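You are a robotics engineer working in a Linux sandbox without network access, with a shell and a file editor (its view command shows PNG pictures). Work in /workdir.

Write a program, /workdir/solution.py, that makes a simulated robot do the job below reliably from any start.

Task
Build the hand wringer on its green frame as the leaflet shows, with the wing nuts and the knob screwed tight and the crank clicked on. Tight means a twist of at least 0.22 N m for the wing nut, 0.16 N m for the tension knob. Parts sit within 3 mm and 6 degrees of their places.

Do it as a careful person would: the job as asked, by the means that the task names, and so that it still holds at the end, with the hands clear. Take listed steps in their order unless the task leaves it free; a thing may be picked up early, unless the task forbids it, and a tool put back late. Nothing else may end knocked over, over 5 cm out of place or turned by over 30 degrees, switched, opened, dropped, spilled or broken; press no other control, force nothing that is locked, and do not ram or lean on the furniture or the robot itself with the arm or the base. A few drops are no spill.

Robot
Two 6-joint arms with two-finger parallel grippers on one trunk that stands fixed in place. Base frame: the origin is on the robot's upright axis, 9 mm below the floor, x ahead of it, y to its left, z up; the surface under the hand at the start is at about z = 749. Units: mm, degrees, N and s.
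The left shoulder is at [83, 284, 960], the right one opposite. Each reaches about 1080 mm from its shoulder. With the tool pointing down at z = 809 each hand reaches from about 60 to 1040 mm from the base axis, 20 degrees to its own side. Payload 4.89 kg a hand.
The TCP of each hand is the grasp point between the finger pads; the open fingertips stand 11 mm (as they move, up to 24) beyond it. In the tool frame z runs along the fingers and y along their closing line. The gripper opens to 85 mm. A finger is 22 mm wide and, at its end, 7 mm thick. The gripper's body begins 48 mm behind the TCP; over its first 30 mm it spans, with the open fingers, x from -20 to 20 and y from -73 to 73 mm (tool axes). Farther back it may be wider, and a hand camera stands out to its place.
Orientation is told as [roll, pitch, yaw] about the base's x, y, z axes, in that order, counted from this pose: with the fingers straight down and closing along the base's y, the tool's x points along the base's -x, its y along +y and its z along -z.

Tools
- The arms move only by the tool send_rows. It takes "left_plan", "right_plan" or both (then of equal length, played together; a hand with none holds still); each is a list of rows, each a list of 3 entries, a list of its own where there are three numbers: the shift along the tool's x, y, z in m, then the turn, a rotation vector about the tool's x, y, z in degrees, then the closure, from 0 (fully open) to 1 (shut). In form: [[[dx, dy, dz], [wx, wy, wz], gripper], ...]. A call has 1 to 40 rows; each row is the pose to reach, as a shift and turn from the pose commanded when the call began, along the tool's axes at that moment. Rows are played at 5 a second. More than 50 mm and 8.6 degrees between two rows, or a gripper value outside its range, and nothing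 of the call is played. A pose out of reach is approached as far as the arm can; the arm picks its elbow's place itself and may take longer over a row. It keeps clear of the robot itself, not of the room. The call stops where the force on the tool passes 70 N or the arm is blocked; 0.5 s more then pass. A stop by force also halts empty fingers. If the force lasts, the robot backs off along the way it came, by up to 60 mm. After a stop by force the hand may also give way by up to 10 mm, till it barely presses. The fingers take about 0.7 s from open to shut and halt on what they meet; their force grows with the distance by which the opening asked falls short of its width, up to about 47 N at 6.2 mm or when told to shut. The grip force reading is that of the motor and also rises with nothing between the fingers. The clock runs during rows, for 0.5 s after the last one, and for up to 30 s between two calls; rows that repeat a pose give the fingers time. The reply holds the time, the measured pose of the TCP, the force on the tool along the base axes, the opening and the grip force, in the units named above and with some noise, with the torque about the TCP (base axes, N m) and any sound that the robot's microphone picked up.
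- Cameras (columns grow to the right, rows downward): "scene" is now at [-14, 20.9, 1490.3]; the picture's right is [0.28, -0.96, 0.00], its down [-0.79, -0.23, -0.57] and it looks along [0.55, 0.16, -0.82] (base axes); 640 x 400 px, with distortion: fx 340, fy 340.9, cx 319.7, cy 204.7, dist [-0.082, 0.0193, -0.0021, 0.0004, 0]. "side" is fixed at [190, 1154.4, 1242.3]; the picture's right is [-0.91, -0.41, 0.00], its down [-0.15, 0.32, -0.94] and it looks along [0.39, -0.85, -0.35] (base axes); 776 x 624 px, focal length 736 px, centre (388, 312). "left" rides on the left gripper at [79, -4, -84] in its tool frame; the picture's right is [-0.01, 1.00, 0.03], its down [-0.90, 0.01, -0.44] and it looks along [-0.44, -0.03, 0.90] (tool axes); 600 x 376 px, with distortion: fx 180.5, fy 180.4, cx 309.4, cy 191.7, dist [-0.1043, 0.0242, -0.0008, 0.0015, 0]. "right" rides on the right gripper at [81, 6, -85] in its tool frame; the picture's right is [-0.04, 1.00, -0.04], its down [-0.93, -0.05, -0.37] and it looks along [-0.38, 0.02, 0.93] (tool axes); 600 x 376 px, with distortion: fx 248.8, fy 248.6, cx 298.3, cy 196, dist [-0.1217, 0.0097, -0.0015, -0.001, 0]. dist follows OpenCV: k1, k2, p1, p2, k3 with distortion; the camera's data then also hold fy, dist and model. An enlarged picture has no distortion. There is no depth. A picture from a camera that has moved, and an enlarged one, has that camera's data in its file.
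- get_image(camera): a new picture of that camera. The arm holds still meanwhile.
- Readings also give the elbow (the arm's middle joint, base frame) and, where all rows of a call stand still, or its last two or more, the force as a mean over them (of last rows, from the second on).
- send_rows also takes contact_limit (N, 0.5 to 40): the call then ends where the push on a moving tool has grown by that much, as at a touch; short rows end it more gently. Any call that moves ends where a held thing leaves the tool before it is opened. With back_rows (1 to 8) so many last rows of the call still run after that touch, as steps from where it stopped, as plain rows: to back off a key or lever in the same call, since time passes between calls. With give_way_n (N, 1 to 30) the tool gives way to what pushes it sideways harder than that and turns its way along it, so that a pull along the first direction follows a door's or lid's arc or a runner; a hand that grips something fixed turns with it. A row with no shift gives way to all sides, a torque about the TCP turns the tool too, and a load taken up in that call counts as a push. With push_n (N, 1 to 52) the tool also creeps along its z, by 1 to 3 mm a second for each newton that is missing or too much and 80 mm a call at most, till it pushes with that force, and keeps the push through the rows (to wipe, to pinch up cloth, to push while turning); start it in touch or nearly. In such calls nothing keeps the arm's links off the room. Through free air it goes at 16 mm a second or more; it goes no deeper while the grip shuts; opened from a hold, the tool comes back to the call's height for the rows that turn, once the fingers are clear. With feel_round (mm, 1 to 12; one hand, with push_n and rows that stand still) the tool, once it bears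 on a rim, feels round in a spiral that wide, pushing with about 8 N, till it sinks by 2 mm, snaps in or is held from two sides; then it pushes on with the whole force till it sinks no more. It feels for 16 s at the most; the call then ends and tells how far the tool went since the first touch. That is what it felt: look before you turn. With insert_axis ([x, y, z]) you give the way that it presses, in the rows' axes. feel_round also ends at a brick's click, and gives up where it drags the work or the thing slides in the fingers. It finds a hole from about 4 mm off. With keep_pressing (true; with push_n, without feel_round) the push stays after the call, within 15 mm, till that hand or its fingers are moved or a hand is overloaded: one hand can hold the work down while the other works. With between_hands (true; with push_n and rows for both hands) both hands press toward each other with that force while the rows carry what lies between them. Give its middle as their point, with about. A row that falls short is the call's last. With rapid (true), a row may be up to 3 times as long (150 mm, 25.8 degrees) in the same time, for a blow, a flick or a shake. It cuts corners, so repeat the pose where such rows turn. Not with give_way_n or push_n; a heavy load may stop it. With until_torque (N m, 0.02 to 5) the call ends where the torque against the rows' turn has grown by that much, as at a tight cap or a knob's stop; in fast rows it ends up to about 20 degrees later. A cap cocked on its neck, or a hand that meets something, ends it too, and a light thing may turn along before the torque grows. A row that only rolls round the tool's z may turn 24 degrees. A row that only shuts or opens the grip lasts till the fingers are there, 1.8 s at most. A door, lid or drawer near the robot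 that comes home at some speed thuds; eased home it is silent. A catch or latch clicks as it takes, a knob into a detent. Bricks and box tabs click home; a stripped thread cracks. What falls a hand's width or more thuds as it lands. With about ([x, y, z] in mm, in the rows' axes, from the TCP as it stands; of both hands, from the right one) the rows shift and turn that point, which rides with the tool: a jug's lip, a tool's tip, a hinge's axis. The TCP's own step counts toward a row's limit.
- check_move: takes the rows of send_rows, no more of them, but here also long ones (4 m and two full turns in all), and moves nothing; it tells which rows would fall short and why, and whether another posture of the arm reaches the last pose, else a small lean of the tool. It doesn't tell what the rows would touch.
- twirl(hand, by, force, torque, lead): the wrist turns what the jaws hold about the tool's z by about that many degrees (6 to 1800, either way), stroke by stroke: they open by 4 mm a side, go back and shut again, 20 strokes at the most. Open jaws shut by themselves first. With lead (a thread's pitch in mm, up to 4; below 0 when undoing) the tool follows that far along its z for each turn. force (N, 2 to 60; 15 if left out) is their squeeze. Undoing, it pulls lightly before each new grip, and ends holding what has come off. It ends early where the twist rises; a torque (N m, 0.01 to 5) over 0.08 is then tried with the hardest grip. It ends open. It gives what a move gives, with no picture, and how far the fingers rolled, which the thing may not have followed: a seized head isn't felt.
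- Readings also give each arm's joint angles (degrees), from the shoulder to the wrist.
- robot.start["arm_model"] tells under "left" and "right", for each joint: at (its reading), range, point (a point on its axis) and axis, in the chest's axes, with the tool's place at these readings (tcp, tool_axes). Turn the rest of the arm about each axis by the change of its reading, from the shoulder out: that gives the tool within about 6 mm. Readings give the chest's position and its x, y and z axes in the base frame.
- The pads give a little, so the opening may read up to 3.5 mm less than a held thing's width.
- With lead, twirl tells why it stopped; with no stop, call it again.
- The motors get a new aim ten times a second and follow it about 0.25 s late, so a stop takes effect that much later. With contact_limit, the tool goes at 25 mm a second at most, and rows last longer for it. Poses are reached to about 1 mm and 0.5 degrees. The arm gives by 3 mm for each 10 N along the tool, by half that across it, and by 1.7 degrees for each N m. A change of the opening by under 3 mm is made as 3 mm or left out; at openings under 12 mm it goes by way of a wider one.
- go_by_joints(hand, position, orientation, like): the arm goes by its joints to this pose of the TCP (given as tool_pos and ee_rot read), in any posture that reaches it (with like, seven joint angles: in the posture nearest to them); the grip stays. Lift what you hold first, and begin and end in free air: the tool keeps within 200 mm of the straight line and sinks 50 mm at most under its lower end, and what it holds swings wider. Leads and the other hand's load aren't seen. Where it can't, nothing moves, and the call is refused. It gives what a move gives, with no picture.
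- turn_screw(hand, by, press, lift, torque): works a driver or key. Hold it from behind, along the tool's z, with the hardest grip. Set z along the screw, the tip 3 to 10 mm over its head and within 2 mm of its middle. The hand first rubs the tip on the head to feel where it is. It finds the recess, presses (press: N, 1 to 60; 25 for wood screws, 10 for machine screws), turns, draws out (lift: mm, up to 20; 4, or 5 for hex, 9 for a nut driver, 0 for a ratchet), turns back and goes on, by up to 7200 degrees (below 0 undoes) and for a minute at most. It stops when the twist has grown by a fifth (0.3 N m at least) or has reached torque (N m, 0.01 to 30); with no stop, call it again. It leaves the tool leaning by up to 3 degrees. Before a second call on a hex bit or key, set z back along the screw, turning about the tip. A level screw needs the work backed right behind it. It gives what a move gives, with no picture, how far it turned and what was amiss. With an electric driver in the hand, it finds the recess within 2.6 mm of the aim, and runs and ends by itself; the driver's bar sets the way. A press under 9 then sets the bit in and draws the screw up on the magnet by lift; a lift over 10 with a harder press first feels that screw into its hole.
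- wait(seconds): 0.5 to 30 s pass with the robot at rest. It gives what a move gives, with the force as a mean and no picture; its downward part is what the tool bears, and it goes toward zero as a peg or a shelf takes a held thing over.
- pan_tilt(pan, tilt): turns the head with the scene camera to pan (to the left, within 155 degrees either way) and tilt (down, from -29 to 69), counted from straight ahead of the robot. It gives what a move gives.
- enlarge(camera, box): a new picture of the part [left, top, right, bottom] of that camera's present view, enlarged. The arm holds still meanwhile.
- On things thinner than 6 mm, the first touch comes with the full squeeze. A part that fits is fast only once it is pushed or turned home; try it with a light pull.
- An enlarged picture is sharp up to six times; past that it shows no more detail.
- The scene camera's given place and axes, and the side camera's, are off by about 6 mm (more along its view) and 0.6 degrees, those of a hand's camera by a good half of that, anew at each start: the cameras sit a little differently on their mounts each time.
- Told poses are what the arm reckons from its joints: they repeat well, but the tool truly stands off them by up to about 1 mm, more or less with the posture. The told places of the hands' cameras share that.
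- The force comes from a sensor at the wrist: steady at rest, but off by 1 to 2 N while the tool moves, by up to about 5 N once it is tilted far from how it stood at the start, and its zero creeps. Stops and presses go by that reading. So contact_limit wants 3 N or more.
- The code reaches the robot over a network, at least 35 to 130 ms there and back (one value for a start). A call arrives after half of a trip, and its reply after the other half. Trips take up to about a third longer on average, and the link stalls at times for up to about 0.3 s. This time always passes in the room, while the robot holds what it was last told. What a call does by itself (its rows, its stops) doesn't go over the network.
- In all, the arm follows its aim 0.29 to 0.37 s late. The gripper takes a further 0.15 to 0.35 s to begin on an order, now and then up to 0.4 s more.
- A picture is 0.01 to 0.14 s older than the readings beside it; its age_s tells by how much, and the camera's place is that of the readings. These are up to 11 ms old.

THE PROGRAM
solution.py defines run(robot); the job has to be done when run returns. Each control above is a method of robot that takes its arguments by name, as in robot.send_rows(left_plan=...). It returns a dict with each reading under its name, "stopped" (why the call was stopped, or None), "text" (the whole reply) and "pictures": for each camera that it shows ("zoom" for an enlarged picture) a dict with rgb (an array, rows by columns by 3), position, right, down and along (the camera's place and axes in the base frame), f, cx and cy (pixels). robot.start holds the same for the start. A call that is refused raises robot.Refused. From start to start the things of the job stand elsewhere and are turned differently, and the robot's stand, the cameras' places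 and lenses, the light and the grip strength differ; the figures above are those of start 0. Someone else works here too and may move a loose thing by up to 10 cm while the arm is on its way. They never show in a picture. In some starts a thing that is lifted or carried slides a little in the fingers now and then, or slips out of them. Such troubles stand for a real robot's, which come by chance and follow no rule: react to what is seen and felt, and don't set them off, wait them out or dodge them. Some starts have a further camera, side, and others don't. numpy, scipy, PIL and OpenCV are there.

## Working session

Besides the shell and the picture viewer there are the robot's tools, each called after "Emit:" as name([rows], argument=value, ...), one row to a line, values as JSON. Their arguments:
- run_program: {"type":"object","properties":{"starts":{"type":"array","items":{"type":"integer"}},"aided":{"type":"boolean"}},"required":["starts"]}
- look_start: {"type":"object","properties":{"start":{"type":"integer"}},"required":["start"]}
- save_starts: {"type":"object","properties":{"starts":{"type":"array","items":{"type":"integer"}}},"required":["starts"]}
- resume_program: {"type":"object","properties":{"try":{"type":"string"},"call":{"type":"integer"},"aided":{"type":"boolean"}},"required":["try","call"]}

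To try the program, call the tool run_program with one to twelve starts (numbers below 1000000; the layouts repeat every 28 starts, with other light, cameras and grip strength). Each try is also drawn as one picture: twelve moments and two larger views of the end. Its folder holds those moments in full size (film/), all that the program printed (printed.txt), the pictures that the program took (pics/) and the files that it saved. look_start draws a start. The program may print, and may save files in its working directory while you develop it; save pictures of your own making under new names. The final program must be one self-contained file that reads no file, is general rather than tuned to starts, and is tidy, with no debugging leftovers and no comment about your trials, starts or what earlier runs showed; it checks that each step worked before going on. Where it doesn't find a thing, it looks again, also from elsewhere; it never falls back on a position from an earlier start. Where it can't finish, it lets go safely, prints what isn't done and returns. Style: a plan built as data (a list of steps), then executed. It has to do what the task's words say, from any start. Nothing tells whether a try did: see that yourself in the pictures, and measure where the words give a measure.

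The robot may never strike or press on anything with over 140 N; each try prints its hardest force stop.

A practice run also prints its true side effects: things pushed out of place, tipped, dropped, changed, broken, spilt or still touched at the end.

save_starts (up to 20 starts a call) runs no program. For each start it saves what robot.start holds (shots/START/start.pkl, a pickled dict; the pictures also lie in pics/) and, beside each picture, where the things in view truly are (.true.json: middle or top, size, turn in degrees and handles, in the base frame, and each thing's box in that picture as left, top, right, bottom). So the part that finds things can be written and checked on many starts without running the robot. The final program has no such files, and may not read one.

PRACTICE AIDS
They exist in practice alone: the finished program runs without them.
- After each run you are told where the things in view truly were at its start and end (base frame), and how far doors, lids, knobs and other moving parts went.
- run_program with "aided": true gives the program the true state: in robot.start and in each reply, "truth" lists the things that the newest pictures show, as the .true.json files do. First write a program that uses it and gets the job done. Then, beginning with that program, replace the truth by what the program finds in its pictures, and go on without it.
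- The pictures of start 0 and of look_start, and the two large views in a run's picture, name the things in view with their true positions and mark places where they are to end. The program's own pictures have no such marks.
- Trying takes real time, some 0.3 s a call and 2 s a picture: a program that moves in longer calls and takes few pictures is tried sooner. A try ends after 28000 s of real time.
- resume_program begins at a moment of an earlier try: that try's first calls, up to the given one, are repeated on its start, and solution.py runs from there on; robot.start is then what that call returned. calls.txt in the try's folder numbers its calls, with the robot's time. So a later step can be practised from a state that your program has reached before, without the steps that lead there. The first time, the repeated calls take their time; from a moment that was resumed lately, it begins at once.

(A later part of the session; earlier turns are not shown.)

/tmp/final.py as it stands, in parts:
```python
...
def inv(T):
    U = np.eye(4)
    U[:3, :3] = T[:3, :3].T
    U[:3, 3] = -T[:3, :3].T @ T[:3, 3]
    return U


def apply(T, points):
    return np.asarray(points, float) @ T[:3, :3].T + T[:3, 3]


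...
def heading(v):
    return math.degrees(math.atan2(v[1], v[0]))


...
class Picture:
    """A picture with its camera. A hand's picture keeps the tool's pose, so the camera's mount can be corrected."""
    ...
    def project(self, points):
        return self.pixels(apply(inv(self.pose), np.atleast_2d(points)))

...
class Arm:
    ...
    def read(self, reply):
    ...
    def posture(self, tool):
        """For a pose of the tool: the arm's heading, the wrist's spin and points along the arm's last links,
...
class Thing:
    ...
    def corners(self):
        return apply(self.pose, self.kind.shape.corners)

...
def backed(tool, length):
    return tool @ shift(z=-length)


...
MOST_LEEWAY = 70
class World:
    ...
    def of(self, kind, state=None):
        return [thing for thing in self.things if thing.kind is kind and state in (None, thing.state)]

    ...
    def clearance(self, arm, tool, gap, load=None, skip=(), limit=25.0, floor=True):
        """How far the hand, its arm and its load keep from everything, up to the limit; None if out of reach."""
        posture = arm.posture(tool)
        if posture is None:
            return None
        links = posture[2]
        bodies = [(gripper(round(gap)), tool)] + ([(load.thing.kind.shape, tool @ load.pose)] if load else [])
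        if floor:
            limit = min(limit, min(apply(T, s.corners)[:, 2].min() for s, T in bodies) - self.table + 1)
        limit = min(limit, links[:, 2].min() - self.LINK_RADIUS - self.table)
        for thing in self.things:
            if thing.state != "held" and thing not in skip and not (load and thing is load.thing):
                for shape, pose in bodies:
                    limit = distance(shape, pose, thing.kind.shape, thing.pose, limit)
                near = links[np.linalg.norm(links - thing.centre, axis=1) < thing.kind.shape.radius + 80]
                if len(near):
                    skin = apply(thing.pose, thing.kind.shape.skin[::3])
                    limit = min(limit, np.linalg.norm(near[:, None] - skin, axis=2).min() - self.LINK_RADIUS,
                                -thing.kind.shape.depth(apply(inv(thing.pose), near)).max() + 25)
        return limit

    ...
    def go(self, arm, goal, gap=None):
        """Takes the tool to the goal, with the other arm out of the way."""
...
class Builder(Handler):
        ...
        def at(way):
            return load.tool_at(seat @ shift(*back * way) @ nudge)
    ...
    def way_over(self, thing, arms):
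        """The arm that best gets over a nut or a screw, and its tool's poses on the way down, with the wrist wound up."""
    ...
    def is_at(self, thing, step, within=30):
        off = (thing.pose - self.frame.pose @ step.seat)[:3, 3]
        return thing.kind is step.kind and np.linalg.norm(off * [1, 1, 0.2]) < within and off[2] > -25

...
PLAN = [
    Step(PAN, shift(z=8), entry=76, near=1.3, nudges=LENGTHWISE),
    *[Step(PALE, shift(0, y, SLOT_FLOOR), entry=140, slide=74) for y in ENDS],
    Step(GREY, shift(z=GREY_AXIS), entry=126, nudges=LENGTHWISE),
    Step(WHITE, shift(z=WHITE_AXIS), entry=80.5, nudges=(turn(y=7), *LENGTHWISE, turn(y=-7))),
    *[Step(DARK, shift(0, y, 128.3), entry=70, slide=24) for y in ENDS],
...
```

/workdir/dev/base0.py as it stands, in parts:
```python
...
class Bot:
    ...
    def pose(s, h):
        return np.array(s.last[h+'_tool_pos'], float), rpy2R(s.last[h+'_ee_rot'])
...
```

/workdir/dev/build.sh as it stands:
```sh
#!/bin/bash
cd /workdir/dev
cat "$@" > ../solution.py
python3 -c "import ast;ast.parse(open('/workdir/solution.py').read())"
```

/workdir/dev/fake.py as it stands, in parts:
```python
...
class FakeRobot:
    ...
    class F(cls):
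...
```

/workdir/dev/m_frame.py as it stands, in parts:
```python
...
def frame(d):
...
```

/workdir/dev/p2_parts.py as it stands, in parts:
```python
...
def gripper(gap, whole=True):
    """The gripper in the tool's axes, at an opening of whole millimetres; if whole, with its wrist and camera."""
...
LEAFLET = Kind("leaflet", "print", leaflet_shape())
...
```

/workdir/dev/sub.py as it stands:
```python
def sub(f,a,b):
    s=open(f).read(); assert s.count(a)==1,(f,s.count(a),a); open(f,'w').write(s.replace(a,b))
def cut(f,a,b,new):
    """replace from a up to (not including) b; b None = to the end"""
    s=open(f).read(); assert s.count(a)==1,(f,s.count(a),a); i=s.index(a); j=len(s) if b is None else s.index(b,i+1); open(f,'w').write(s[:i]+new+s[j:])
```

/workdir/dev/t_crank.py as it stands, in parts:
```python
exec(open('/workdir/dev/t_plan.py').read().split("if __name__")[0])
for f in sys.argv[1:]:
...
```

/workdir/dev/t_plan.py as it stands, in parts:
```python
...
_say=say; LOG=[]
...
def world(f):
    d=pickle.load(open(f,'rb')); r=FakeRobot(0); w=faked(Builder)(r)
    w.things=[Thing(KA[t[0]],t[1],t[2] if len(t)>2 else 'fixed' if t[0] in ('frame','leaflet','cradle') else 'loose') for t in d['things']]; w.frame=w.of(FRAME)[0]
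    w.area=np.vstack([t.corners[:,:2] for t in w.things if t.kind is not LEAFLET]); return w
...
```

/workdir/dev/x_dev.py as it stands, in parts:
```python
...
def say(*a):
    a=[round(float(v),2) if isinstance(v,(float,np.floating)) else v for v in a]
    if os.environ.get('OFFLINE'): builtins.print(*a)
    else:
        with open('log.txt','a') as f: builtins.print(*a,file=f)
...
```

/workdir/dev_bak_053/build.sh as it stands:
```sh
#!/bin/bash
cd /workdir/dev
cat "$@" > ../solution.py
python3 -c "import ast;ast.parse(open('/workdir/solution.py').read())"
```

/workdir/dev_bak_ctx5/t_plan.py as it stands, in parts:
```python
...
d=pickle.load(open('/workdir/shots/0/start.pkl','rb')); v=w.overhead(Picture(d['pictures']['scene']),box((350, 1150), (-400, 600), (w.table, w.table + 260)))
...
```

View /workdir/runs/055_start326/film.png

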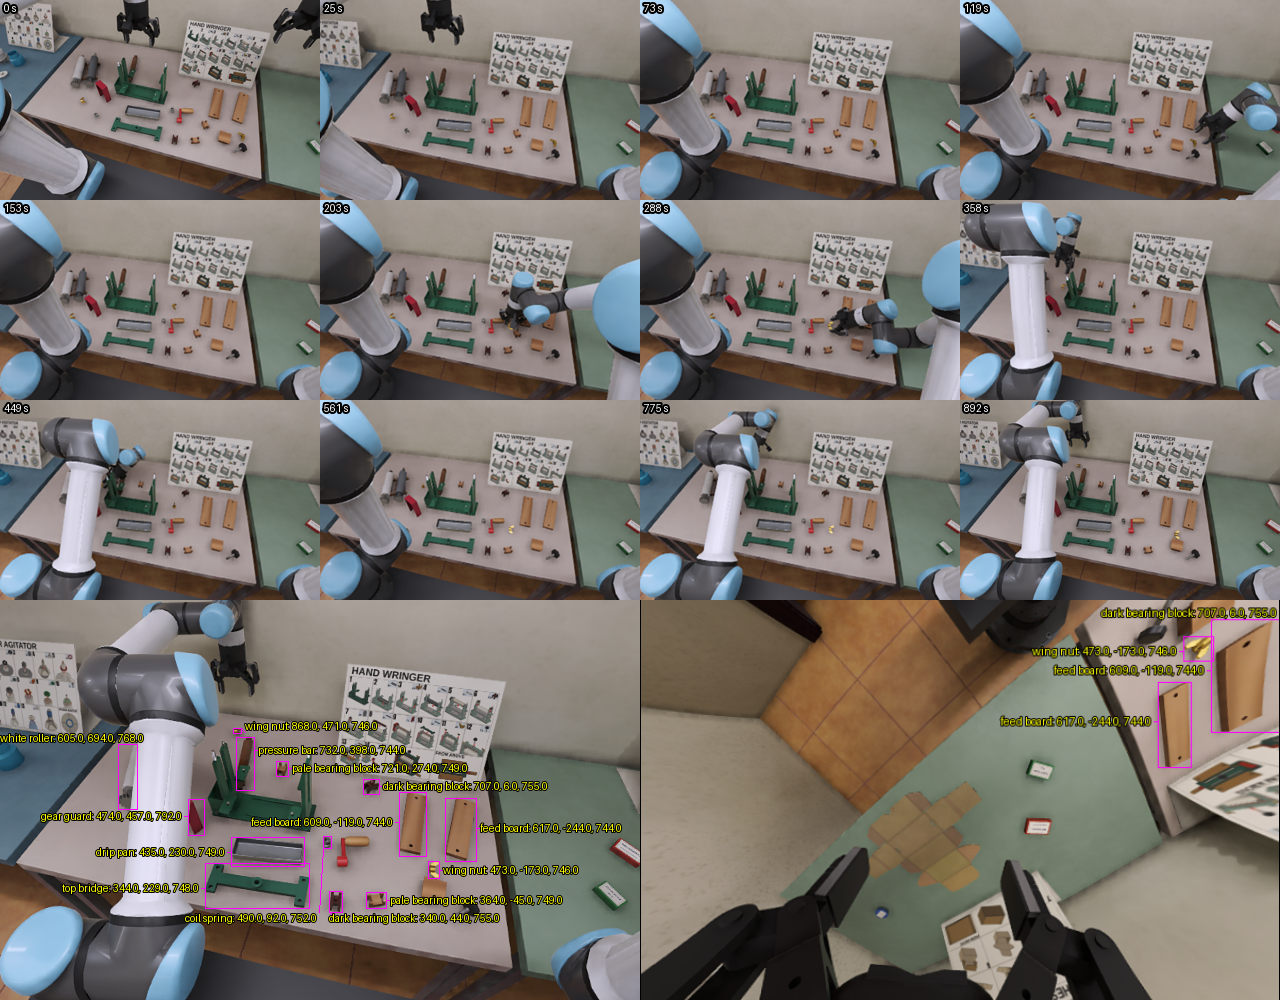

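```bash
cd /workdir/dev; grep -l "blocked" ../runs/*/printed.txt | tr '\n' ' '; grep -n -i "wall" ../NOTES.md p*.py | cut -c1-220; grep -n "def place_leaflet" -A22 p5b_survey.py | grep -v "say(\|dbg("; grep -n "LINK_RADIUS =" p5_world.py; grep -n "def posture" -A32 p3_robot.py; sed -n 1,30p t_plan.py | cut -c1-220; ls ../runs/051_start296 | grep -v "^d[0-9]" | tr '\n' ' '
```

```text
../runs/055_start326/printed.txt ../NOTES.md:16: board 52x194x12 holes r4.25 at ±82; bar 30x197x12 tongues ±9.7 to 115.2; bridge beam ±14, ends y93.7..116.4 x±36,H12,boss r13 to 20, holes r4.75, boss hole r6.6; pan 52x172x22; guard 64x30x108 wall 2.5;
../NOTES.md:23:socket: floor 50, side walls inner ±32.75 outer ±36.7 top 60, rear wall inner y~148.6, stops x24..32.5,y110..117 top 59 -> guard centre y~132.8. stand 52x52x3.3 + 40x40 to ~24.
p2_parts.py:151:    detail: Shape = None          # its shape with inner walls or coils, where only these tell how it lies
141:    def place_leaflet(self, shots):
142-        for leaflet in self.of(LEAFLET):
143-            space = self.around(leaflet.centre, 260, 200)
144-            views = [self.overhead(picture, space, arm, leaflet) for picture, arm in shots]
145-            for view in views:
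146-                view.maps["print"] //= 10
147-            pivot, standing = shift(*leaflet.centre), lifted(leaflet.pose, self.table - leaflet.pose[2, 3])
148-            poses = [pivot @ turn(z=yaw) @ inv(pivot) @ standing for yaw in range(-10, 11, 2)]
149-            starts = sorted((max(view.match(LEAFLET, poses, 45), key=lambda m: m[0]) for view in views), key=lambda m: -m[0])
150-            fits = []
151-            for start in [shift(dx) @ pose for _, pose, _ in starts[:3] for dx in (0, 12)] + poses[::2]:
152-                fits.append(refine([view.source for view in views], LEAFLET.shape, start, (15, 15, 0.3, 0.05, 0.05, 8),
153-                                   (18, 12, 8, 5, 3, 2), [(FRAME.shape, self.frame.pose)]))
154-                if fits[-1][1] > 0.62:
155-                    break
157-            leaflet.pose = max(fits, key=lambda fit: fit[1])[0]
158-
159-    def scan_table(self, turned=0):
160-        spots = self.frame.pose[:2, 3] + PATCHES
161-        return [shot for spot in spots for shot in self.look_down(spot, 470 - 70 * turned, 320, turned)]
162-
163-    def scan_from_head(self):
61:    LINK_RADIUS = 62.0
75:    def posture(self, tool):
76-        """For a pose of the tool: the arm's heading, the wrist's spin and points along the arm's last links,
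77-        or None where the arm cannot take it with ease."""
78-        z = tool[:3, 2]
79-        wrist = tool[:3, 3] - self.hand * z
80-        span = wrist - self.shoulder
81-        if math.hypot(*span[:2]) < abs(self.offset) + 60 or (wrist[0] < 230 - self.leeway and abs(wrist[1]) < 300) \
82-                or any(np.linalg.norm(wrist - point) < 45 - self.leeway for point in self.barred):
83-            return None
84-        course = math.atan2(span[1], span[0]) - math.asin(self.offset / math.hypot(*span[:2]))
85-        ahead = np.array([math.cos(course), math.sin(course), 0])
86-        across = np.array([-ahead[1], ahead[0], 0])
87-        if abs(z @ across) > 0.93 + self.leeway / 3000:
88-            return None
89-        link = unit(np.cross(z, across))
90-        knuckle = wrist - self.knuckle * link
91-        r, h = (knuckle - self.shoulder) @ ahead, knuckle[2] - self.shoulder[2]
92-        cosine = (r * r + h * h - self.upper ** 2 - self.fore ** 2) / (2 * self.upper * self.fore)
93-        if not -0.88 - self.leeway / 3000 < cosine < 0.975 + min(self.leeway, 45) / 3000:
94-            return None
95-        bend = math.acos(cosine)
96-        lean = math.atan2(r, h) - math.atan2(self.fore * math.sin(bend), self.upper + self.fore * cosine)
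97-        pitch = math.degrees(lean + bend + math.atan2(link[2], link @ ahead))
98-        spin = math.degrees(math.atan2(-np.cross(link, tool[:3, 0]) @ -z, -link @ tool[:3, 0]))
99-        if not -55 < pitch < 262:
100-            return None
101-        elbow = self.shoulder + self.upper * (math.sin(lean) * ahead + math.cos(lean) * Z)
102-        forearm = knuckle - self.offset * across
103-        outward = -np.sign(self.offset) * across
104-        links = ((wrist + 45 * z, wrist - 20 * z), (wrist, knuckle - 20 * link),
105-                 (knuckle, forearm + 25 * outward), (forearm, elbow))
106-        links = np.vstack([np.linspace(a, b, 2 + int(np.linalg.norm(a - b) / 35)) for a, b in links])
107-        if np.linalg.norm(links[:, :2] - self.shoulder[:2] * [1, -1], axis=1).min() < 300 - self.leeway:
# offline planning test: python3 t_plan.py sweep.pkl...
exec(open('/workdir/dev/lib.py').read()); exec(open('/workdir/dev/fake.py').read())
_say=say; LOG=[]
def say(*a):
    if a[0]=='==': LOG.append('%s:%s%.0f'%(a[1].split()[0][:5],a[2][0],a[3])+('@%d'%a[5] if len(a)>5 and a[5] else '')+('/%d'%a[4] if 'board' in a[1] else ''))
    if a[0]=='draw out': LOG.append('(DRAW%s%d,%.1f,%d)'%(a[2][0],a[3],a[4],a[5]))
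    if a[0]=='relay': LOG.append('(R%s%s)'%(a[2][0],'' if a[7][2]>.99 else a[7].round(1)))
def dbg(*a): pass
Arm.look=lambda *a: None
World.screens=lambda *a: []
def refine(v,s,pose,*a): return pose,1
KA={k.name:k for k in globals().values() if isinstance(k,Kind)}
def world(f):
    d=pickle.load(open(f,'rb')); r=FakeRobot(0); w=faked(Builder)(r)
    w.things=[Thing(KA[t[0]],t[1],t[2] if len(t)>2 else 'fixed' if t[0] in ('frame','leaflet','cradle') else 'loose') for t in d['things']]; w.frame=w.of(FRAME)[0]
    w.area=np.vstack([t.corners[:,:2] for t in w.things if t.kind is not LEAFLET]); return w
if __name__=='__main__':
  for f in sys.argv[1:]:
    w=world(f); LOG.clear(); t0=time.process_time()
    for step in PLAN:
        t=time.process_time()
        try:
            getattr(w,step.put)(step)
            if step.secure==('tighten',):
                a,pa=w.way_over([t for t in w.of(step.kind,'fitted') if w.is_at(t,step)][0],w.arms); w.go(a,pa[0],53); w.go(a,pa[1]); LOG.append('T%s%.0f'%(a.name[0],np.linalg.norm(lean_and_yaw(pa[2])[0])))
            for sk in step.secure if step.kind is CRANK else (): getattr(w,sk)(step,[t for t in w.of(step.kind,'fitted') if w.is_at(t,step)][0])
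        except (Trouble,ValueError,IndexError) as e:
            LOG.append('FAIL[%s: %s]'%(step.kind.name,e))
            for a in w.arms: a.load=None
        t=time.process_time()-t
calls.txt cases.pkl film film.png inspect.pkl log.txt pics printed.txt solution.py state_1.pkl state_10.pkl state_11.pkl state_12.pkl state_13.pkl state_14.pkl state_15.pkl state_16.pkl state_17.pkl state_18.pkl state_2.pkl state_3.pkl state_4.pkl state_5.pkl state_6.pkl state_7.pkl state_8.pkl state_9.pkl state_cal.pkl sweep.pkl 
```

```bash
cd /workdir/dev; grep -l "blocked" ../runs/*/log.txt | tr '\n' ' '; ./build.sh $(cat PARTS) x_dev.py; cat lib.py | head -5 | cut -c1-200; ls ../runs/051_start296/pics | head -8; cat > t_wall.py <<'EOF'
import sys,glob,json; ARG=sys.argv[1:]; sys.argv=['x']
exec(open('/workdir/dev/t_plan.py').read().replace("__name__=='__main__'","False"))
from PIL import Image
by={}
for r in sorted(glob.glob('/workdir/runs/0[345]*_start*/state_cal.pkl')):
    s=int(r.split('start')[1].split('/')[0]); by[s%28]=r
tiles=[]
for k,r in sorted(by.items()):
    w=world(r); d=r[:-14]; F=w.frame.pose; L=w.of(LEAFLET)
    j=json.load(open(d+'/pics/000_scene.json')); j['rgb']=np.array(Image.open(d+'/pics/000_scene.png').convert('RGB')); p=Picture(j)
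    xs=F[0,3]+np.arange(700,-100,-4); ys=F[1,3]+np.arange(560,-560,-5)
    P=np.array([(x,y,w.table) for x in xs for y in ys]); uv=p.project(P).reshape(len(xs),len(ys),2).astype('f4')
    im=cv2.remap(p.rgb,uv[...,0],uv[...,1],cv2.INTER_LINEAR)
    for v in (300,400,500,600): cv2.line(im,(0,(700-v)//4),(14,(700-v)//4),(255,0,0))
    if L:
        top=L[0].corners[:,0].max()-F[0,3]; cv2.line(im,(30,int(700-top)//4),(70,int(700-top)//4),(0,0,255))
        _say(k,d[-3:],'frame',F[:2,3].round(),'leaflet top',round(top),'yaw',round(heading(L[0].pose[:3,0])),'area',round(w.area[:,0].max()-F[0,3]))
    cv2.putText(im,str(k),(100,14),0,0.5,(255,255,0)); tiles.append(im)
tiles+=[tiles[0]*0]*(-len(tiles)%7)
Image.fromarray(np.vstack([np.hstack(tiles[i:i+7]) for i in range(0,len(tiles),7)])).save('/tmp/m1.png')
EOF
python3 t_wall.py
```

```text
../runs/055_start326/log.txt import glob,sys,json,os
os.environ["OFFLINE"]="1"
_src=''.join(open('/workdir/dev/'+f).read() for f in open('/workdir/dev/PARTS').read().split()+['x_dev.py'])
open('/tmp/_all.py','w').write(_src)
exec(compile(_src,'/tmp/_all.py','exec'))
000_left.json
000_left.png
000_right.json
000_right.png
000_scene.json
000_scene.png
000_side.json
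000_side.png
0 280 frame [621. 218.] leaflet top 278 yaw -10 area 301
1 281 frame [747.  59.] leaflet top 374 yaw 9 area 153
2 282 frame [540. 215.] leaflet top 307 yaw -1 area 207
3 283 frame [582. 161.] leaflet top 298 yaw -2 area 229
4 044 frame [581. 170.] leaflet top 282 yaw 0 area 185
5 257 frame [574. 136.] leaflet top 317 yaw -2 area 241
6 258 frame [553. 226.] leaflet top 340 yaw 5 area 137
7 259 frame [734. 120.] leaflet top 282 yaw 1 area 149
8 260 frame [630.  98.] leaflet top 315 yaw -2 area 141
9 261 frame [809. 124.] leaflet top 361 yaw 1 area 181
10 262 frame [708. 256.] leaflet top 328 yaw -8 area 190
11 263 frame [599. 227.] leaflet top 336 yaw -2 area 141
12 292 frame [666. 228.] leaflet top 315 yaw 0 area 200
13 293 frame [531. 328.] leaflet top 316 yaw 2 area 134
14 294 frame [781. 268.] leaflet top 309 yaw -3 area 177
15 295 frame [645. 123.] leaflet top 315 yaw -2 area 204
16 296 frame [503. 184.] leaflet top 332 yaw -3 area 150
17 297 frame [590. 119.] leaflet top 296 yaw -5 area 133
18 298 frame [563. 265.] leaflet top 358 yaw 1 area 284
19 299 frame [615. 248.] leaflet top 309 yaw 1 area 213
20 300 frame [783. 265.] leaflet top 342 yaw -3 area 128
21 301 frame [698. 242.] leaflet top 321 yaw -3 area 143
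22 302 frame [781. 197.] leaflet top 358 yaw 3 area 186
23 303 frame [489. 204.] leaflet top 296 yaw -1 area 180
24 304 frame [515. 146.] leaflet top 315 yaw -2 area 197
25 277 frame [738. 228.] leaflet top 353 yaw 1 area 156
26 278 frame [573. 226.] leaflet top 348 yaw 3 area 146
27 279 frame [599. 195.] leaflet top 322 yaw 6 area 143
```

View /tmp/m1.png

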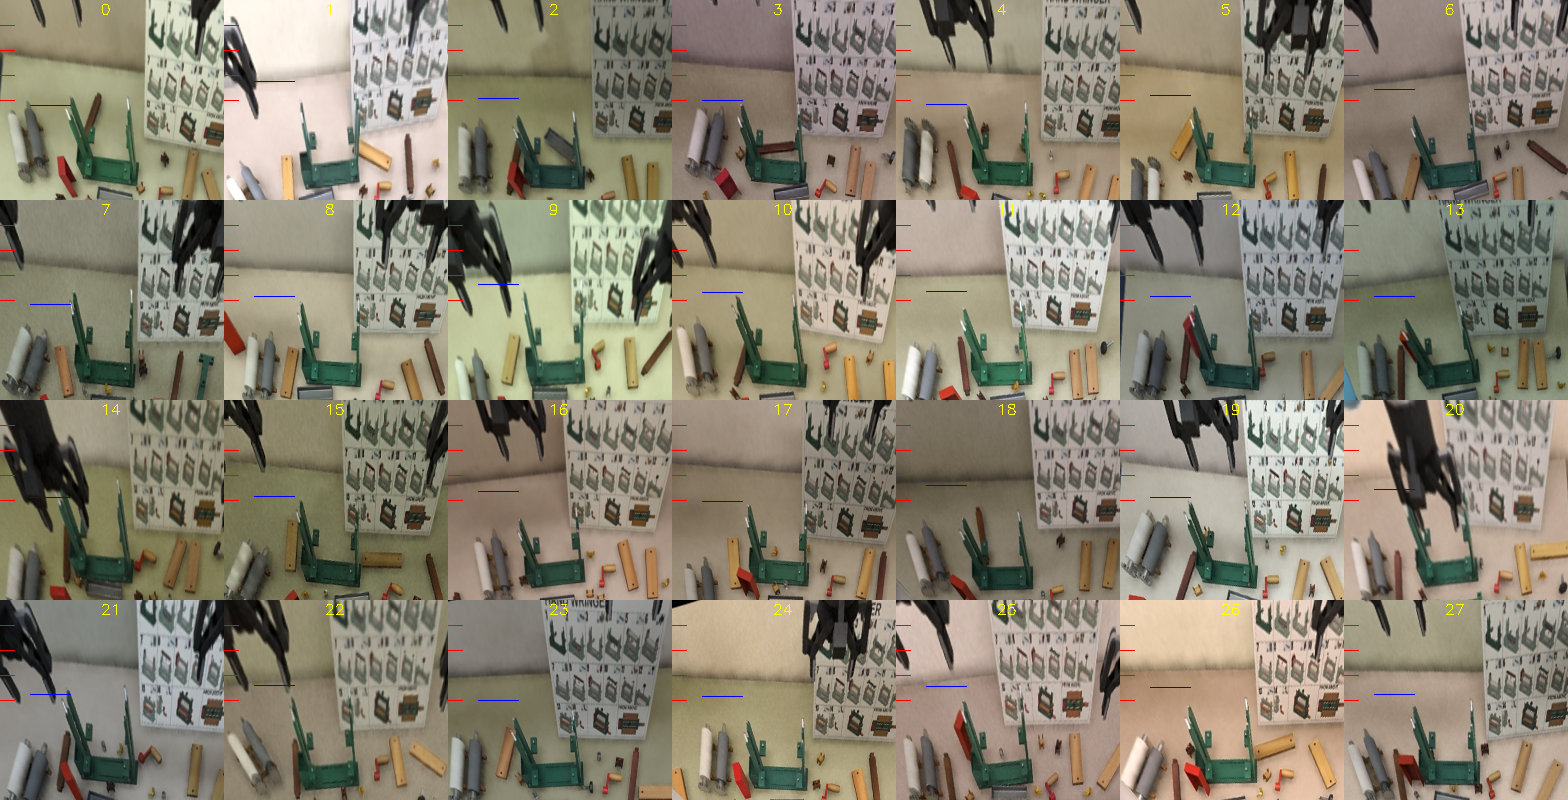

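```bash
cd /workdir/dev; cat fake.py | cut -c1-200 | head -40; grep -n "def route" -A48 p5_world.py | grep -v "say("; grep -n "barred" p*.py | cut -c1-200
```

```text
# offline stand-in: perfect motion, no pictures; used to test planning only
class FakeRobot:
    Refused=type('Refused',(Exception,),{})
    def __init__(s,n):
        s.start=pickle.load(open(f'/workdir/shots/{n}/start.pkl','rb')); s.state=dict(s.start); s.rows=0; s.calls=0; s.w=None; s._n=0
        s.T={}
        for a in ('left','right'):
            T=shift(*s.start[a+'_tool_pos']); T[:3,:3]=Rotation.from_euler('xyz',s.start[a+'_ee_rot'],degrees=True).as_matrix()@DOWN[:3,:3]; s.T[a]=T
    def send_rows(s,left_plan=None,right_plan=None,**k):
        s.calls+=1
        for a,rows in (('left',left_plan),('right',right_plan)):
            if not rows: continue
            assert len(rows)<=40
            P=[np.eye(4)]+[motion(np.r_[np.array(r[0])*1000,r[1]]) for r in rows]
            for A,B in zip(P,P[1:]):
                d,an=apart(A,B); d6=six_of(inv(A)@B)
                assert d<=50.01 and (an<=8.6 or (d<.5 and an<=24 and np.linalg.norm(d6[3:5])<.3)),(d,an)
            s.rows+=len(rows); s.T[a]=s.T[a]@P[-1]
            s.state[a+'_tool_pos']=list(s.T[a][:3,3]); s.state[a+'_ee_rot']=list(Rotation.from_matrix((s.T[a]@inv(DOWN))[:3,:3]).as_euler('xyz',degrees=True))
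            s.state[a+'_finger_gap']=max(85*(1-rows[-1][2]),getattr(s,'width',0))
        s.state['stopped']='touch' if k.get('contact_limit') and getattr(s,'touch',0) else None
        return dict(s.state)
    def wait(s,**k): return dict(s.state)
def faked(cls):
    class F(cls):
        def locate(s,arm,thing,*a): return True
        def pick(s,arm,thing,grasp): s.robot.width=grasp.width; super().pick(arm,thing,grasp)
        def measure_load(s,arm,also=()): return type('P',(),{'tool':np.eye(4)})
        def sight(s,arm,points): return s.frame.pose
        def sits(s,arm,thing,seat): thing.pose=seat; return True
        def stands(s,*a): return True
        def let_go(s,*a): s.robot.width=0; super().let_go(*a)
        def set_down(s,arm,rest):
            t=arm.load.thing; super().set_down(arm,rest)
            if any(np.allclose(rest[2,:3],f[2,:3]) for f in t.kind.toppling): t.pose=shift(*rest[:2,3],s.table)@turn(z=heading(rest[:3,1])-90)@t.kind.faces[0]
        def draw_out(s,thing): s.drawn=thing; s.robot.width=5; return super().draw_out(thing)
        def find_again(s,*a):
            t=getattr(s,'drawn',None); s.drawn=None
            if t and t not in s.things: t.state='loose'; t.pose=lifted(t.pose,-4); s.things.append(t); return True
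            return False
148:    def route(self, arm, A, B, gap, load=None):
149-        """A clear way from A to B, if need be with a step away from the frame or round by the robot's side; or None."""
150-        way, outward = self.straight_route(arm, A, B, gap, load), self.frame.pose[:3, 0] if self.frame else X
151-        if way or arm.posture(B) is None:
152-            return way
153-        asides = [shift(*outward * length) @ T for length in (-35, 35, -70, 70) for T in (A, B)]
154-        rounds = [upright_tool(x, arm.side * y, self.table + 350) for x, y in ((470, 250), (400, 60), (560, 480))]
155-        overs = [eased(arm, upright_tool(*T[:2, 3], self.table + height, lean_and_yaw(T)[1]), 40)
156-                 for height in (310, 370) for T in (A, B)]
157-        for via in [backed(A, 60), backed(B, 60)] + overs + asides[:4] + rounds + asides[4:]:
158-            first = self.is_clear(arm, [via], gap, 4, load=load) and self.straight_route(arm, A, via, gap, load)
159-            second = first and self.straight_route(arm, via, B, gap, load)
160-            if second:
161-                return first + second
162-        return None
163-
164-    def way_to(self, arm, goal, gap=None):
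165-        """A clear way from where the hand is, if need be one that is less easy for the arm; or None."""
166-        way = None
167-        for leeway in (0, 15, 35, MOST_LEEWAY):
168-            arm.leeway = leeway
169-            way = way or self.route(arm, arm.aim, goal, max(arm.gap, gap or 0, 0), arm.load)
170-        arm.leeway = 0
171-        return way
172-
173-    def park_pose(self, arm):
174-        return upright_tool(330, arm.side * 740, self.table + 380, arm.side * 45)
175-
176-    def go(self, arm, goal, gap=None):
177-        """Takes the tool to the goal, with the other arm out of the way."""
178-        other = self.arms[1 - self.arms.index(arm)]
179-        if goal is not None and apart(other.pose, self.park_pose(other))[0] > 20:
180-            self.go(other, None)
181-        goal = self.park_pose(arm) if goal is None else goal
182-        roomy = self.way_to(arm, goal, gap)
183-        way = roomy or self.way_to(arm, goal)
184-        if way is None:
185-            raise Trouble("no clear way for the %s arm" % arm.name)
186-        arm.follow(way, gap if roomy else None, settle=2)
187-        if not roomy:
188-            arm.set_gap(gap)
189-        if 3 < apart(arm.pose, goal)[0] < 60:
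190-            arm.settle_at(goal)
191-        if apart(arm.pose, goal)[0] > 8:
192-            arm.barred.append(backed(goal, arm.hand)[:3, 3])
193-            raise Trouble("the %s arm fell short" % arm.name)
p3_robot.py:56:        self.barred = []          # places beyond which the wrist did not get
p3_robot.py:82:                or any(np.linalg.norm(wrist - point) < 45 - self.leeway for point in self.barred):
p3_robot.py:155:                self.barred.append(self.pose[:3, 3] - self.hand * self.pose[:3, 2])
p5_world.py:192:            arm.barred.append(backed(goal, arm.hand)[:3, 3])
p7_job.py:398:            arm.barred.clear()
```

```bash
cd /workdir/dev; cat > t_wall2.py <<'EOF'
import sys,glob,json; ARG=sys.argv[1:]; sys.argv=['x']
exec(open('/workdir/dev/t_plan.py').read().replace("__name__=='__main__'","False"))
from PIL import Image
by={}
for r in sorted(glob.glob('/workdir/runs/0[345]*_start*/state_cal.pkl')):
    s=int(r.split('start')[1].split('/')[0]); by[s%28]=r
_f=Arm.follow; FAR={}
def follow(s,poses,*a,**k):
    poses=list(poses); lw=s.leeway; s.leeway=MOST_LEEWAY
    for T in poses:
        p=s.posture(T); x=apply(inv(w.frame.pose)@T,gripper(50).corners)[:,0].max()
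        if p: x=max(x,apply(inv(w.frame.pose),p[2])[:,0].max()+62)
        FAR[step.kind.name]=max(FAR.get(step.kind.name,0),x)
    s.leeway=lw
    return _f(s,poses,*a,**k)
Arm.follow=follow
for k,r in sorted(by.items())[int(ARG[0])::2]:
    w=world(r); d=r[:-14]; F=w.frame.pose
    j=json.load(open(d+'/pics/000_scene.json')); j['rgb']=np.array(Image.open(d+'/pics/000_scene.png').convert('RGB')); p=Picture(j)
    g=p.rgb.mean(2).astype('f4'); ys=np.arange(-50,500,10.); best=(0,)
    for yaw in np.arange(-8,8.1,0.5):
        xs=np.arange(330,530,3.); P=np.array([(x+y*math.tan(math.radians(yaw)),y,0) for x in xs for y in ys])
        uv=p.project(apply(F,P)).reshape(len(xs),len(ys),2).astype('f4'); im=cv2.remap(g,uv[...,0],uv[...,1],cv2.INTER_LINEAR)
        v=np.median(im[:-10]+im[10:]-2*im[5:-5],axis=1); best=max(best,(v.max(),xs[5+v.argmax()],yaw))
    FAR.clear(); LOG.clear(); fails=[]
    for step in PLAN:
        try:
            getattr(w,step.put)(step); at=[t for t in w.of(step.kind,'fitted') if w.is_at(t,step)]
            if step.secure==('tighten',): a,pa=w.way_over(at[0],w.arms); w.go(a,pa[0],53); w.go(a,pa[1])
        except (Trouble,ValueError,IndexError) as e:
            fails.append('%s: %s'%(step.kind.name,e))
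            for a in w.arms: a.load=None
    _say(k,'wall',best[1],best[2],[(n.split()[-1],round(v)) for n,v in sorted(FAR.items(),key=lambda i:-i[1])[:2]],sum('(R' in l or 'DRAW' in l for l in LOG),fails)
EOF
(python3 t_wall2.py 0 > /tmp/w0.txt 2>&1 & python3 t_wall2.py 1 > /tmp/w1.txt 2>&1; wait); sort -n /tmp/w0.txt /tmp/w1.txt | cut -c1-160
```

```text
Still running in the background as job /tmp/bash_jobs.1000/9d48f882f7e4 (pid 21533).
```

```bash
cat /tmp/bash_jobs.1000/9d48f882f7e4/stdout; cd /workdir/dev; sed -n 140,162p p3_robot.py; sed -n 55,82p p5_world.py
```

```text
0 wall 435.0 -1.0 [('crank', 255), ('board', 255)] 0 []
1 wall 411.0 1.0 [('board', 239), ('crank', 239)] 1 []
2 wall 399.0 -1.0 [('block', 382), ('nut', 281)] 1 []
3 wall 423.0 0.0 [('block', 362), ('board', 250)] 2 []
4 wall 414.0 0.5 [('block', 365), ('board', 255)] 1 []
5 wall 408.0 0.0 [('nut', 280), ('block', 260)] 2 []
6 wall 408.0 0.5 [('block', 365), ('board', 255)] 1 []
7 wall 414.0 1.0 [('board', 246), ('crank', 246)] 4 []
8 wall 414.0 -1.0 [('nut', 270), ('spring', 259)] 3 []
9 wall 417.0 1.5 [('board', 226), ('crank', 226)] 4 []
10 wall 411.0 0.5 [('nut', 257), ('board', 255)] 1 []
11 wall 414.0 0.0 [('block', 365), ('nut', 280)] 4 []
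12 wall 396.0 -0.5 [('block', 325), ('board', 255)] 1 []
13 wall 408.0 -0.5 [('block', 361), ('board', 251)] 2 []
14 wall 435.0 1.5 [('knob', 228), ('board', 225)] 6 []
15 wall 414.0 -0.5 [('block', 325), ('nut', 271)] 0 []
16 wall 420.0 -0.5 [('block', 365), ('board', 255)] 5 []
17 wall 417.0 0.5 [('block', 365), ('nut', 350)] 1 []
18 wall 387.0 0.0 [('bar', 268), ('board', 255)] 1 []
19 wall 405.0 1.0 [('block', 362), ('nut', 319)] 0 []
20 wall 411.0 2.0 [('board', 241), ('crank', 241)] 3 []
21 wall 441.0 1.0 [('nut', 312), ('board', 255)] 3 []
22 wall 399.0 2.0 [('roller', 245), ('board', 239)] 2 []
23 wall 417.0 0.0 [('block', 362), ('board', 260)] 4 []
24 wall 378.0 0.0 [('board', 258), ('crank', 258)] 2 []
25 wall 414.0 0.0 [('board', 251), ('crank', 251)] 1 []
26 wall 429.0 0.0 [('block', 365), ('nut', 280)] 2 []
27 wall 423.0 -0.5 [('block', 400), ('board', 263)] 4 []
        while poses:
            back, rows = inv(self.aim), []
            for pose in poses[:40]:
                d = six_of(back @ pose)
                if np.linalg.norm(d[3:]) > 165:
                    break
                rows.append([(d[:3] / 1000).tolist(), d[3:].tolist(), self.closure])
            if self.read(self.robot.send_rows(**{self.name + "_plan": rows}, **stops))["stopped"]:
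                line = [T for a, b in zip([self.aim] + poses, poses[:len(rows)]) for T in between(a, b, 0.5, 0.5)]
                self.reckon(min(line, key=lambda T: sum(apart(T, self.pose))), 2)
            else:
                self.reckon(poses[len(rows) - 1], at_rest=len(rows) == len(poses))
            if self.halted(stops):
                return True
            if sum(apart(self.pose, poses[len(rows) - 1])) > 40:
                self.barred.append(self.pose[:3, 3] - self.hand * self.pose[:3, 2])
                self.reckon(self.pose, 2)
                raise Trouble("the %s arm fell short" % self.name)
            poses = poses[len(rows):]
            if poses:
                poses = between(self.aim, poses[0], 48, 8.4) + poses[1:]
        return False


BENCH_HEIGHT = 745.0      # a first guess, till the frame is found
MOST_LEEWAY = 70


class World:
    LINK_RADIUS = 62.0

    def __init__(self, robot):
        self.robot = robot
        self.arms = [Arm(robot, "left"), Arm(robot, "right")]
        self.things = []
        self.frame = None
        self.area = None          # points that span the part of the table which is in use
        self.misses = []          # the tools' poses at which the fingers got no hold

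    @property
    def table(self):
        return self.frame.pose[2, 3] if self.frame else BENCH_HEIGHT

    def of(self, kind, state=None):
        return [thing for thing in self.things if thing.kind is kind and state in (None, thing.state)]

    def screens(self, picture, arm=None, but=None):
        """What may hide a thing in this picture."""
        near = [(t.kind.shape, t.pose) for t in self.things if t is not but and t.state != "held"]
        return near + ([arm.screen(picture)] if arm else [])
```

```bash
cd /workdir/dev; sed -n 112,139p p3_robot.py | grep -n "def halted" -A14; PYTHONPATH=. python3 - <<'EOF'
from sub import *
sub('p5_world.py','''MOST_LEEWAY = 70
''','''ROOM_BEHIND = 362.0       # how far the arms may go beyond the frame's middle, toward the wall
MOST_LEEWAY = 70
''')
sub('p5_world.py','''        if floor:
            limit = min(limit, min(apply(T, s.corners)[:, 2].min() for s, T in bodies) - self.table + 1)
        limit = min(limit, links[:, 2].min() - self.LINK_RADIUS - self.table)
''','''        corners = np.vstack([apply(pose, shape.corners) for shape, pose in bodies])
        if floor:
            limit = min(limit, corners[:, 2].min() - self.table + 1)
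        limit = min(limit, links[:, 2].min() - self.LINK_RADIUS - self.table)
        if self.frame:
            back, middle = self.frame.pose[:3, 0], self.frame.pose[:3, 3]
            limit = min(limit, ROOM_BEHIND + middle @ back - max((corners @ back).max(), (links @ back).max() + self.LINK_RADIUS))
''')
sub('p5_world.py','''        arm.follow(way, gap if roomy else None, settle=2)
        if not roomy:
''','''        wrist = backed(goal, arm.hand)[:3, 3]
        try:
            arm.follow(way, gap if roomy else None, settle=2)
        except Trouble as trouble:
            arm.barred += [wrist] * ("blocked" in str(trouble))
            raise
        if not roomy:
''')
sub('p5_world.py','''            arm.barred.append(backed(goal, arm.hand)[:3, 3])
''','''            arm.barred.append(wrist)
''')
EOF
python3 strip.py /tmp/final.py; awk 'length>130' /tmp/final.py; grep -n "def look_down" -A22 p5*.py | cut -d- -f3-; grep -n "def viewpoints" -A16 p5*.py | cut -d- -f3-; grep -n "^PATCHES" p5*.py; sort -n /tmp/w0.txt /tmp/w1.txt > /tmp/w_old.txt; (python3 t_wall2.py 0 > /tmp/w0.txt 2>&1 & python3 t_wall2.py 1 > /tmp/w1.txt 2>&1; wait) > /dev/null 2>&1 &
```

```text
14:    def halted(self, expected):
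15-        """Whether the last call stopped early, as it might. Any other stop is trouble, and so is a load that is gone."""
16-        stopped = self.reply["stopped"] or ""
17-        if self.load and (self.gap < self.load.gap - 4 or "left the tool" in stopped):
18-            say("  SLIP", self.robot._n, stopped[:60], self.gap, self.load.gap, self.pose[:3, 3], self.pose[:3, 3] - self.load.thing.centre)      # dev
19-            raise Trouble("the %s slipped from the fingers" % self.load.thing.kind.name)
20-        if stopped and not expected:
21-            raise Trouble(stopped)
22-        return bool(stopped)
23-
24-    def follow(self, poses, gap=None, settle=0, **stops):
25-        """Plays the poses, as rows; returns whether one of the stops ended them."""
26-        if gap is not None:
27-            self.closure = float(np.clip(1 - gap / FULL_GAP, 0, 1))
28-        poses = list(poses) + [poses[-1]] * settle
unknown set()
unused set() set()
2436 lines; over 140: []
p5b_survey.py:109:    def look_down(self, spot, length, half, turned=0):
        """A picture of the table round the spot from above, with the arm that took it, if a hand gets there."""
        target = np.r_[spot[:2], self.table]
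        for arm in sorted(self.arms, key=lambda arm: np.linalg.norm(arm.shoulder - target)):
            tools = list(itertools.islice(self.viewpoints(arm, target, length, (-10, 8, 25), 30), 4 * turned + 1))
            if tools and not (arm.load or arm.dazzled) and self.way_to(arm, tools[-1]):
                self.go(arm, tools[-1], FULL_GAP)
                patch = shift(*target) @ turn(z=heading(tools[-1][:3, 0]))
                picture = arm.look(apply(patch, box(pm(0.6 * half), pm(half), (0,))), 0)
                keep("sweep", picture)
                return [(picture, arm)]
        return []

    def missing(self):
        return [kind for kind in LOOSE for _ in range(kind.count - len(self.of(kind)))]

    def add_found(self, views, wanted, leasts):
        self.things += [Thing(kind, pose) for kind, pose in search(views, wanted, self.screens(None), leasts)]

    def take_stock(self, shots):
        """Finds whatever is not yet known in the pictures, the large things first."""
        space = box((-370, 340), (-660, 620), (0, 110)) + self.frame.pose[:3, 3]
        views = [self.overhead(picture, space, arm) for picture, arm in shots]
p5b_survey.py:17:    def viewpoints(self, arm, target, length, leans=(0, 18, 36), margin=25):
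        """The tool's poses from which its camera, at that length, has the target well clear of the fingers."""
        aim = arm.mount[:3, 3] + length * np.array([-0.26, 0, 0.966])
        for yaw, lean in itertools.product(sorted(range(-150, 181, 30), key=abs), leans):
            tool = shift(*target) @ turn(z=yaw) @ turn(y=-lean) @ DOWN @ shift(*-aim)
            if self.is_clear(arm, [tool], FULL_GAP, margin) and abs(arm.posture(tool)[1]) < 160:
                yield tool

    def overhead(self, picture, space, arm=None, but=None):
        return Overhead(picture, space, self.screens(picture, arm, but))

    def find_frame(self):
        """Finds the frame and the leaflet roughly, with the head's camera."""
        for arm in self.arms:
            self.go(arm, None, FULL_GAP)
        space = box((350, 1150), (-400, 600), (self.table, self.table + 260))
        for pan, tilt in ((12, 50), (-5, 42), (25, 56)):
p5b_survey.py:6:PATCHES = ((-160, -400), (90, -380), (-190, -20), (170, 0), (110, 400), (-160, 380))      # of the table, round the frame
```

```bash
cd /workdir; sleep 570; cat /tmp/w0.txt /tmp/w1.txt | wc -l
```

```text
14
```

```bash
for i in $(seq 57); do pgrep -f t_wall2.py >/dev/null || break; sleep 10; done; sort -n /tmp/w0.txt /tmp/w1.txt > /tmp/w_new.txt; wc -l /tmp/w_new.txt; diff /tmp/w_old.txt /tmp/w_new.txt | grep "^>" | cut -c1-160
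```

```text
28 /tmp/w_new.txt
> 2 wall 399.0 -1.0 [('block', 365), ('nut', 281)] 1 []
> 17 wall 417.0 0.5 [('block', 365), ('nut', 349)] 1 []
> 27 wall 423.0 -0.5 [('block', 369), ('board', 263)] 5 []
```

```bash
cd /workdir/dev; grep -n "def retreat" -A5 p3_robot.py; grep -n "def let_go" -A9 p6_hand.py | grep -v "say("; PYTHONPATH=. python3 - <<'EOF'
from sub import *
sub('p5_world.py','ROOM_BEHIND = 362.0','ROOM_BEHIND = 350.0')
sub('p5_world.py','''        corners = np.vstack([apply(pose, shape.corners) for shape, pose in bodies])
        if floor:
            limit = min(limit, corners[:, 2].min() - self.table + 1)
''','''        corners = [apply(pose, shape.corners) for shape, pose in bodies]
        if floor:
            limit = min(limit, min(points[:, 2].min() for points in corners) - self.table + 1)
''')
sub('p5_world.py','''            back, middle = self.frame.pose[:3, 0], self.frame.pose[:3, 3]
            limit = min(limit, ROOM_BEHIND + middle @ back - max((corners @ back).max(), (links @ back).max() + self.LINK_RADIUS))
''','''            back = self.frame.pose[:3, 0]
            farthest = max((corners[0] @ back).max(), (links @ back).max() + self.LINK_RADIUS)
            limit = min(limit, self.frame.pose[:3, 3] @ back + ROOM_BEHIND - farthest)
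''')
EOF
python3 strip.py /tmp/final.py; awk 'length>130' /tmp/final.py
cat >> x_dev.py <<'EOF'
_follow0=Arm.follow; _W=[]; _FAR=[300]
def _watching(s,poses,*a,**k):
    poses=list(poses)
    if _W and _W[0].frame and not os.environ.get('OFFLINE'):
        F=inv(_W[0].frame.pose); lw=s.leeway; s.leeway=MOST_LEEWAY
        x=max([apply(F,p[2])[:,0].max()+62 for p in map(s.posture,poses) if p] or [0]); s.leeway=lw
        if x>_FAR[0]+2: _FAR[0]=x; say('  FAR',s.robot._n,round(x))
    return _follow0(s,poses,*a,**k)
Arm.follow=_watching
_init0=World.__init__
def _init(s,r): _init0(s,r); _W[:]=[s]
World.__init__=_init
EOF
grep -n "^import" x_dev.py; ./build.sh $(cat PARTS) x_dev.py; (python3 t_wall2.py 0 > /tmp/w0.txt 2>&1 & python3 t_wall2.py 1 > /tmp/w1.txt 2>&1; wait); sort -n /tmp/w0.txt /tmp/w1.txt > /tmp/w_new.txt; wc -l /tmp/w_new.txt; diff /tmp/w_old.txt /tmp/w_new.txt | grep "^>" | cut -c1-160
```

```text
189:    def retreat(self, length=50):
190-        """Draws the hand back along its fingers, as far as the arm goes with ease."""
191-        poses = between(self.aim, self.aim @ shift(z=-length), 15)
192-        self.follow(poses[:2] + list(itertools.takewhile(self.posture, poses[2:])), settle=1)
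193-
194-    def set_gap(self, gap):
288:    def let_go(self, arm, state, back=50, ease=None):
289-        load, arm.load = arm.load, None
290-        load.thing.pose, load.thing.state = arm.pose @ load.pose, state
291-        arm.set_gap(load.gap + (ease or load.grasp.slack))
293-        arm.retreat(back)
294-
295-    def set_down(self, arm, rest):
296-        load = arm.load
297-        self.bring(arm, lifted(rest, 25))
unknown set()
unused set() set()
2437 lines; over 140: []
3:import pickle, os, time
6:import builtins
Still running in the background as job /tmp/bash_jobs.1000/e2585316973b (pid 21799).
```

```bash
diff /tmp/w_old.txt /tmp/w_new.txt | grep "^>" | cut -c1-160
```

```text
> 2 wall 399.0 -1.0 [('block', 365), ('nut', 281)] 1 []
> 17 wall 417.0 0.5 [('block', 365), ('nut', 329)] 1 []
> 27 wall 423.0 -0.5 [('block', 353), ('board', 263)] 5 []
```

```bash
cd /workdir/dev; sed -e 's/^    s.leeway=lw$/    s.leeway=lw\n    if x>340: import traceback; _say(round(x),s.name,[f.name for f in traceback.extract_stack()][1:-1],lean_and_yaw(T),apply(inv(w.frame.pose),T[:3,3]).round())/' -e 's/\[int(ARG\[0\])::2\]/[6:7]/' -e 's/for step in PLAN:/for step in PLAN[:7]:/' t_wall2.py > /tmp/t3.py; python3 /tmp/t3.py | cut -c1-200; grep -n "def lower" -A26 p7_job.py | grep -v "say(" | cut -d- -f2-
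```

```text
365 left ['lower', 'let_go', 'let_go', 'retreat'] (array([-4.36, 44.79,  0.  ]), 5.554838177038041) [118. 105. 203.]
6 wall 408.0 0.5 [('block', 365), ('roller', 155)] 0 []
143:    def lower(self, step):
        """Lowers a part into its guides, from above."""
        way = self.fetch(step.kind, self.ways_down(step))
        arm, load, seat = way.arm, way.arm.load, self.frame.pose @ step.seat
        self.bring(arm, way.goal)
        mouth = apply(lifted(seat, step.entry - 15), step.kind.shape.corners)
        seen = self.sight(arm, mouth + np.sign(mouth - mouth.mean(0)) * 15) @ step.seat
        reached = self.feed(arm, step, seen, way.release or -2, step.slide + 14 if way.release else step.near)
        self.let_go(arm, "fitted", max(50, step.entry + 20 - reached))
        self.confirm(arm, load.thing, step)

    def start(self, step):
        """Sets a nut or a screw on its thread, and turns it till the thread has caught."""
        def path(seat):
            return [lifted(seat, step.entry + 15)] + [lifted(seat, step.thread - 2) @ turn(z=-a) for a in (0, 25, 50)]
        way = self.fetch(step.kind, self.ways_along(step.kind, [step.seat @ spin for spin in spins(20)], path))
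        arm, load = way.arm, way.arm.load
        self.bring(arm, way.goal)
        seat = self.sight(arm, apply(self.frame.pose @ step.seat, box(pm(40), pm(40), (-10, step.entry)))) @ way.seat
        reached = self.feed(arm, step, seat, step.thread - 5, step.thread + 3)
        arm.follow([load.tool_at(lifted(seat, reached - 1.5) @ turn(z=-angle)) for angle in range(0, 51, 5)])
        self.let_go(arm, "fitted")

    def stands(self, arm, thing, seat):
```

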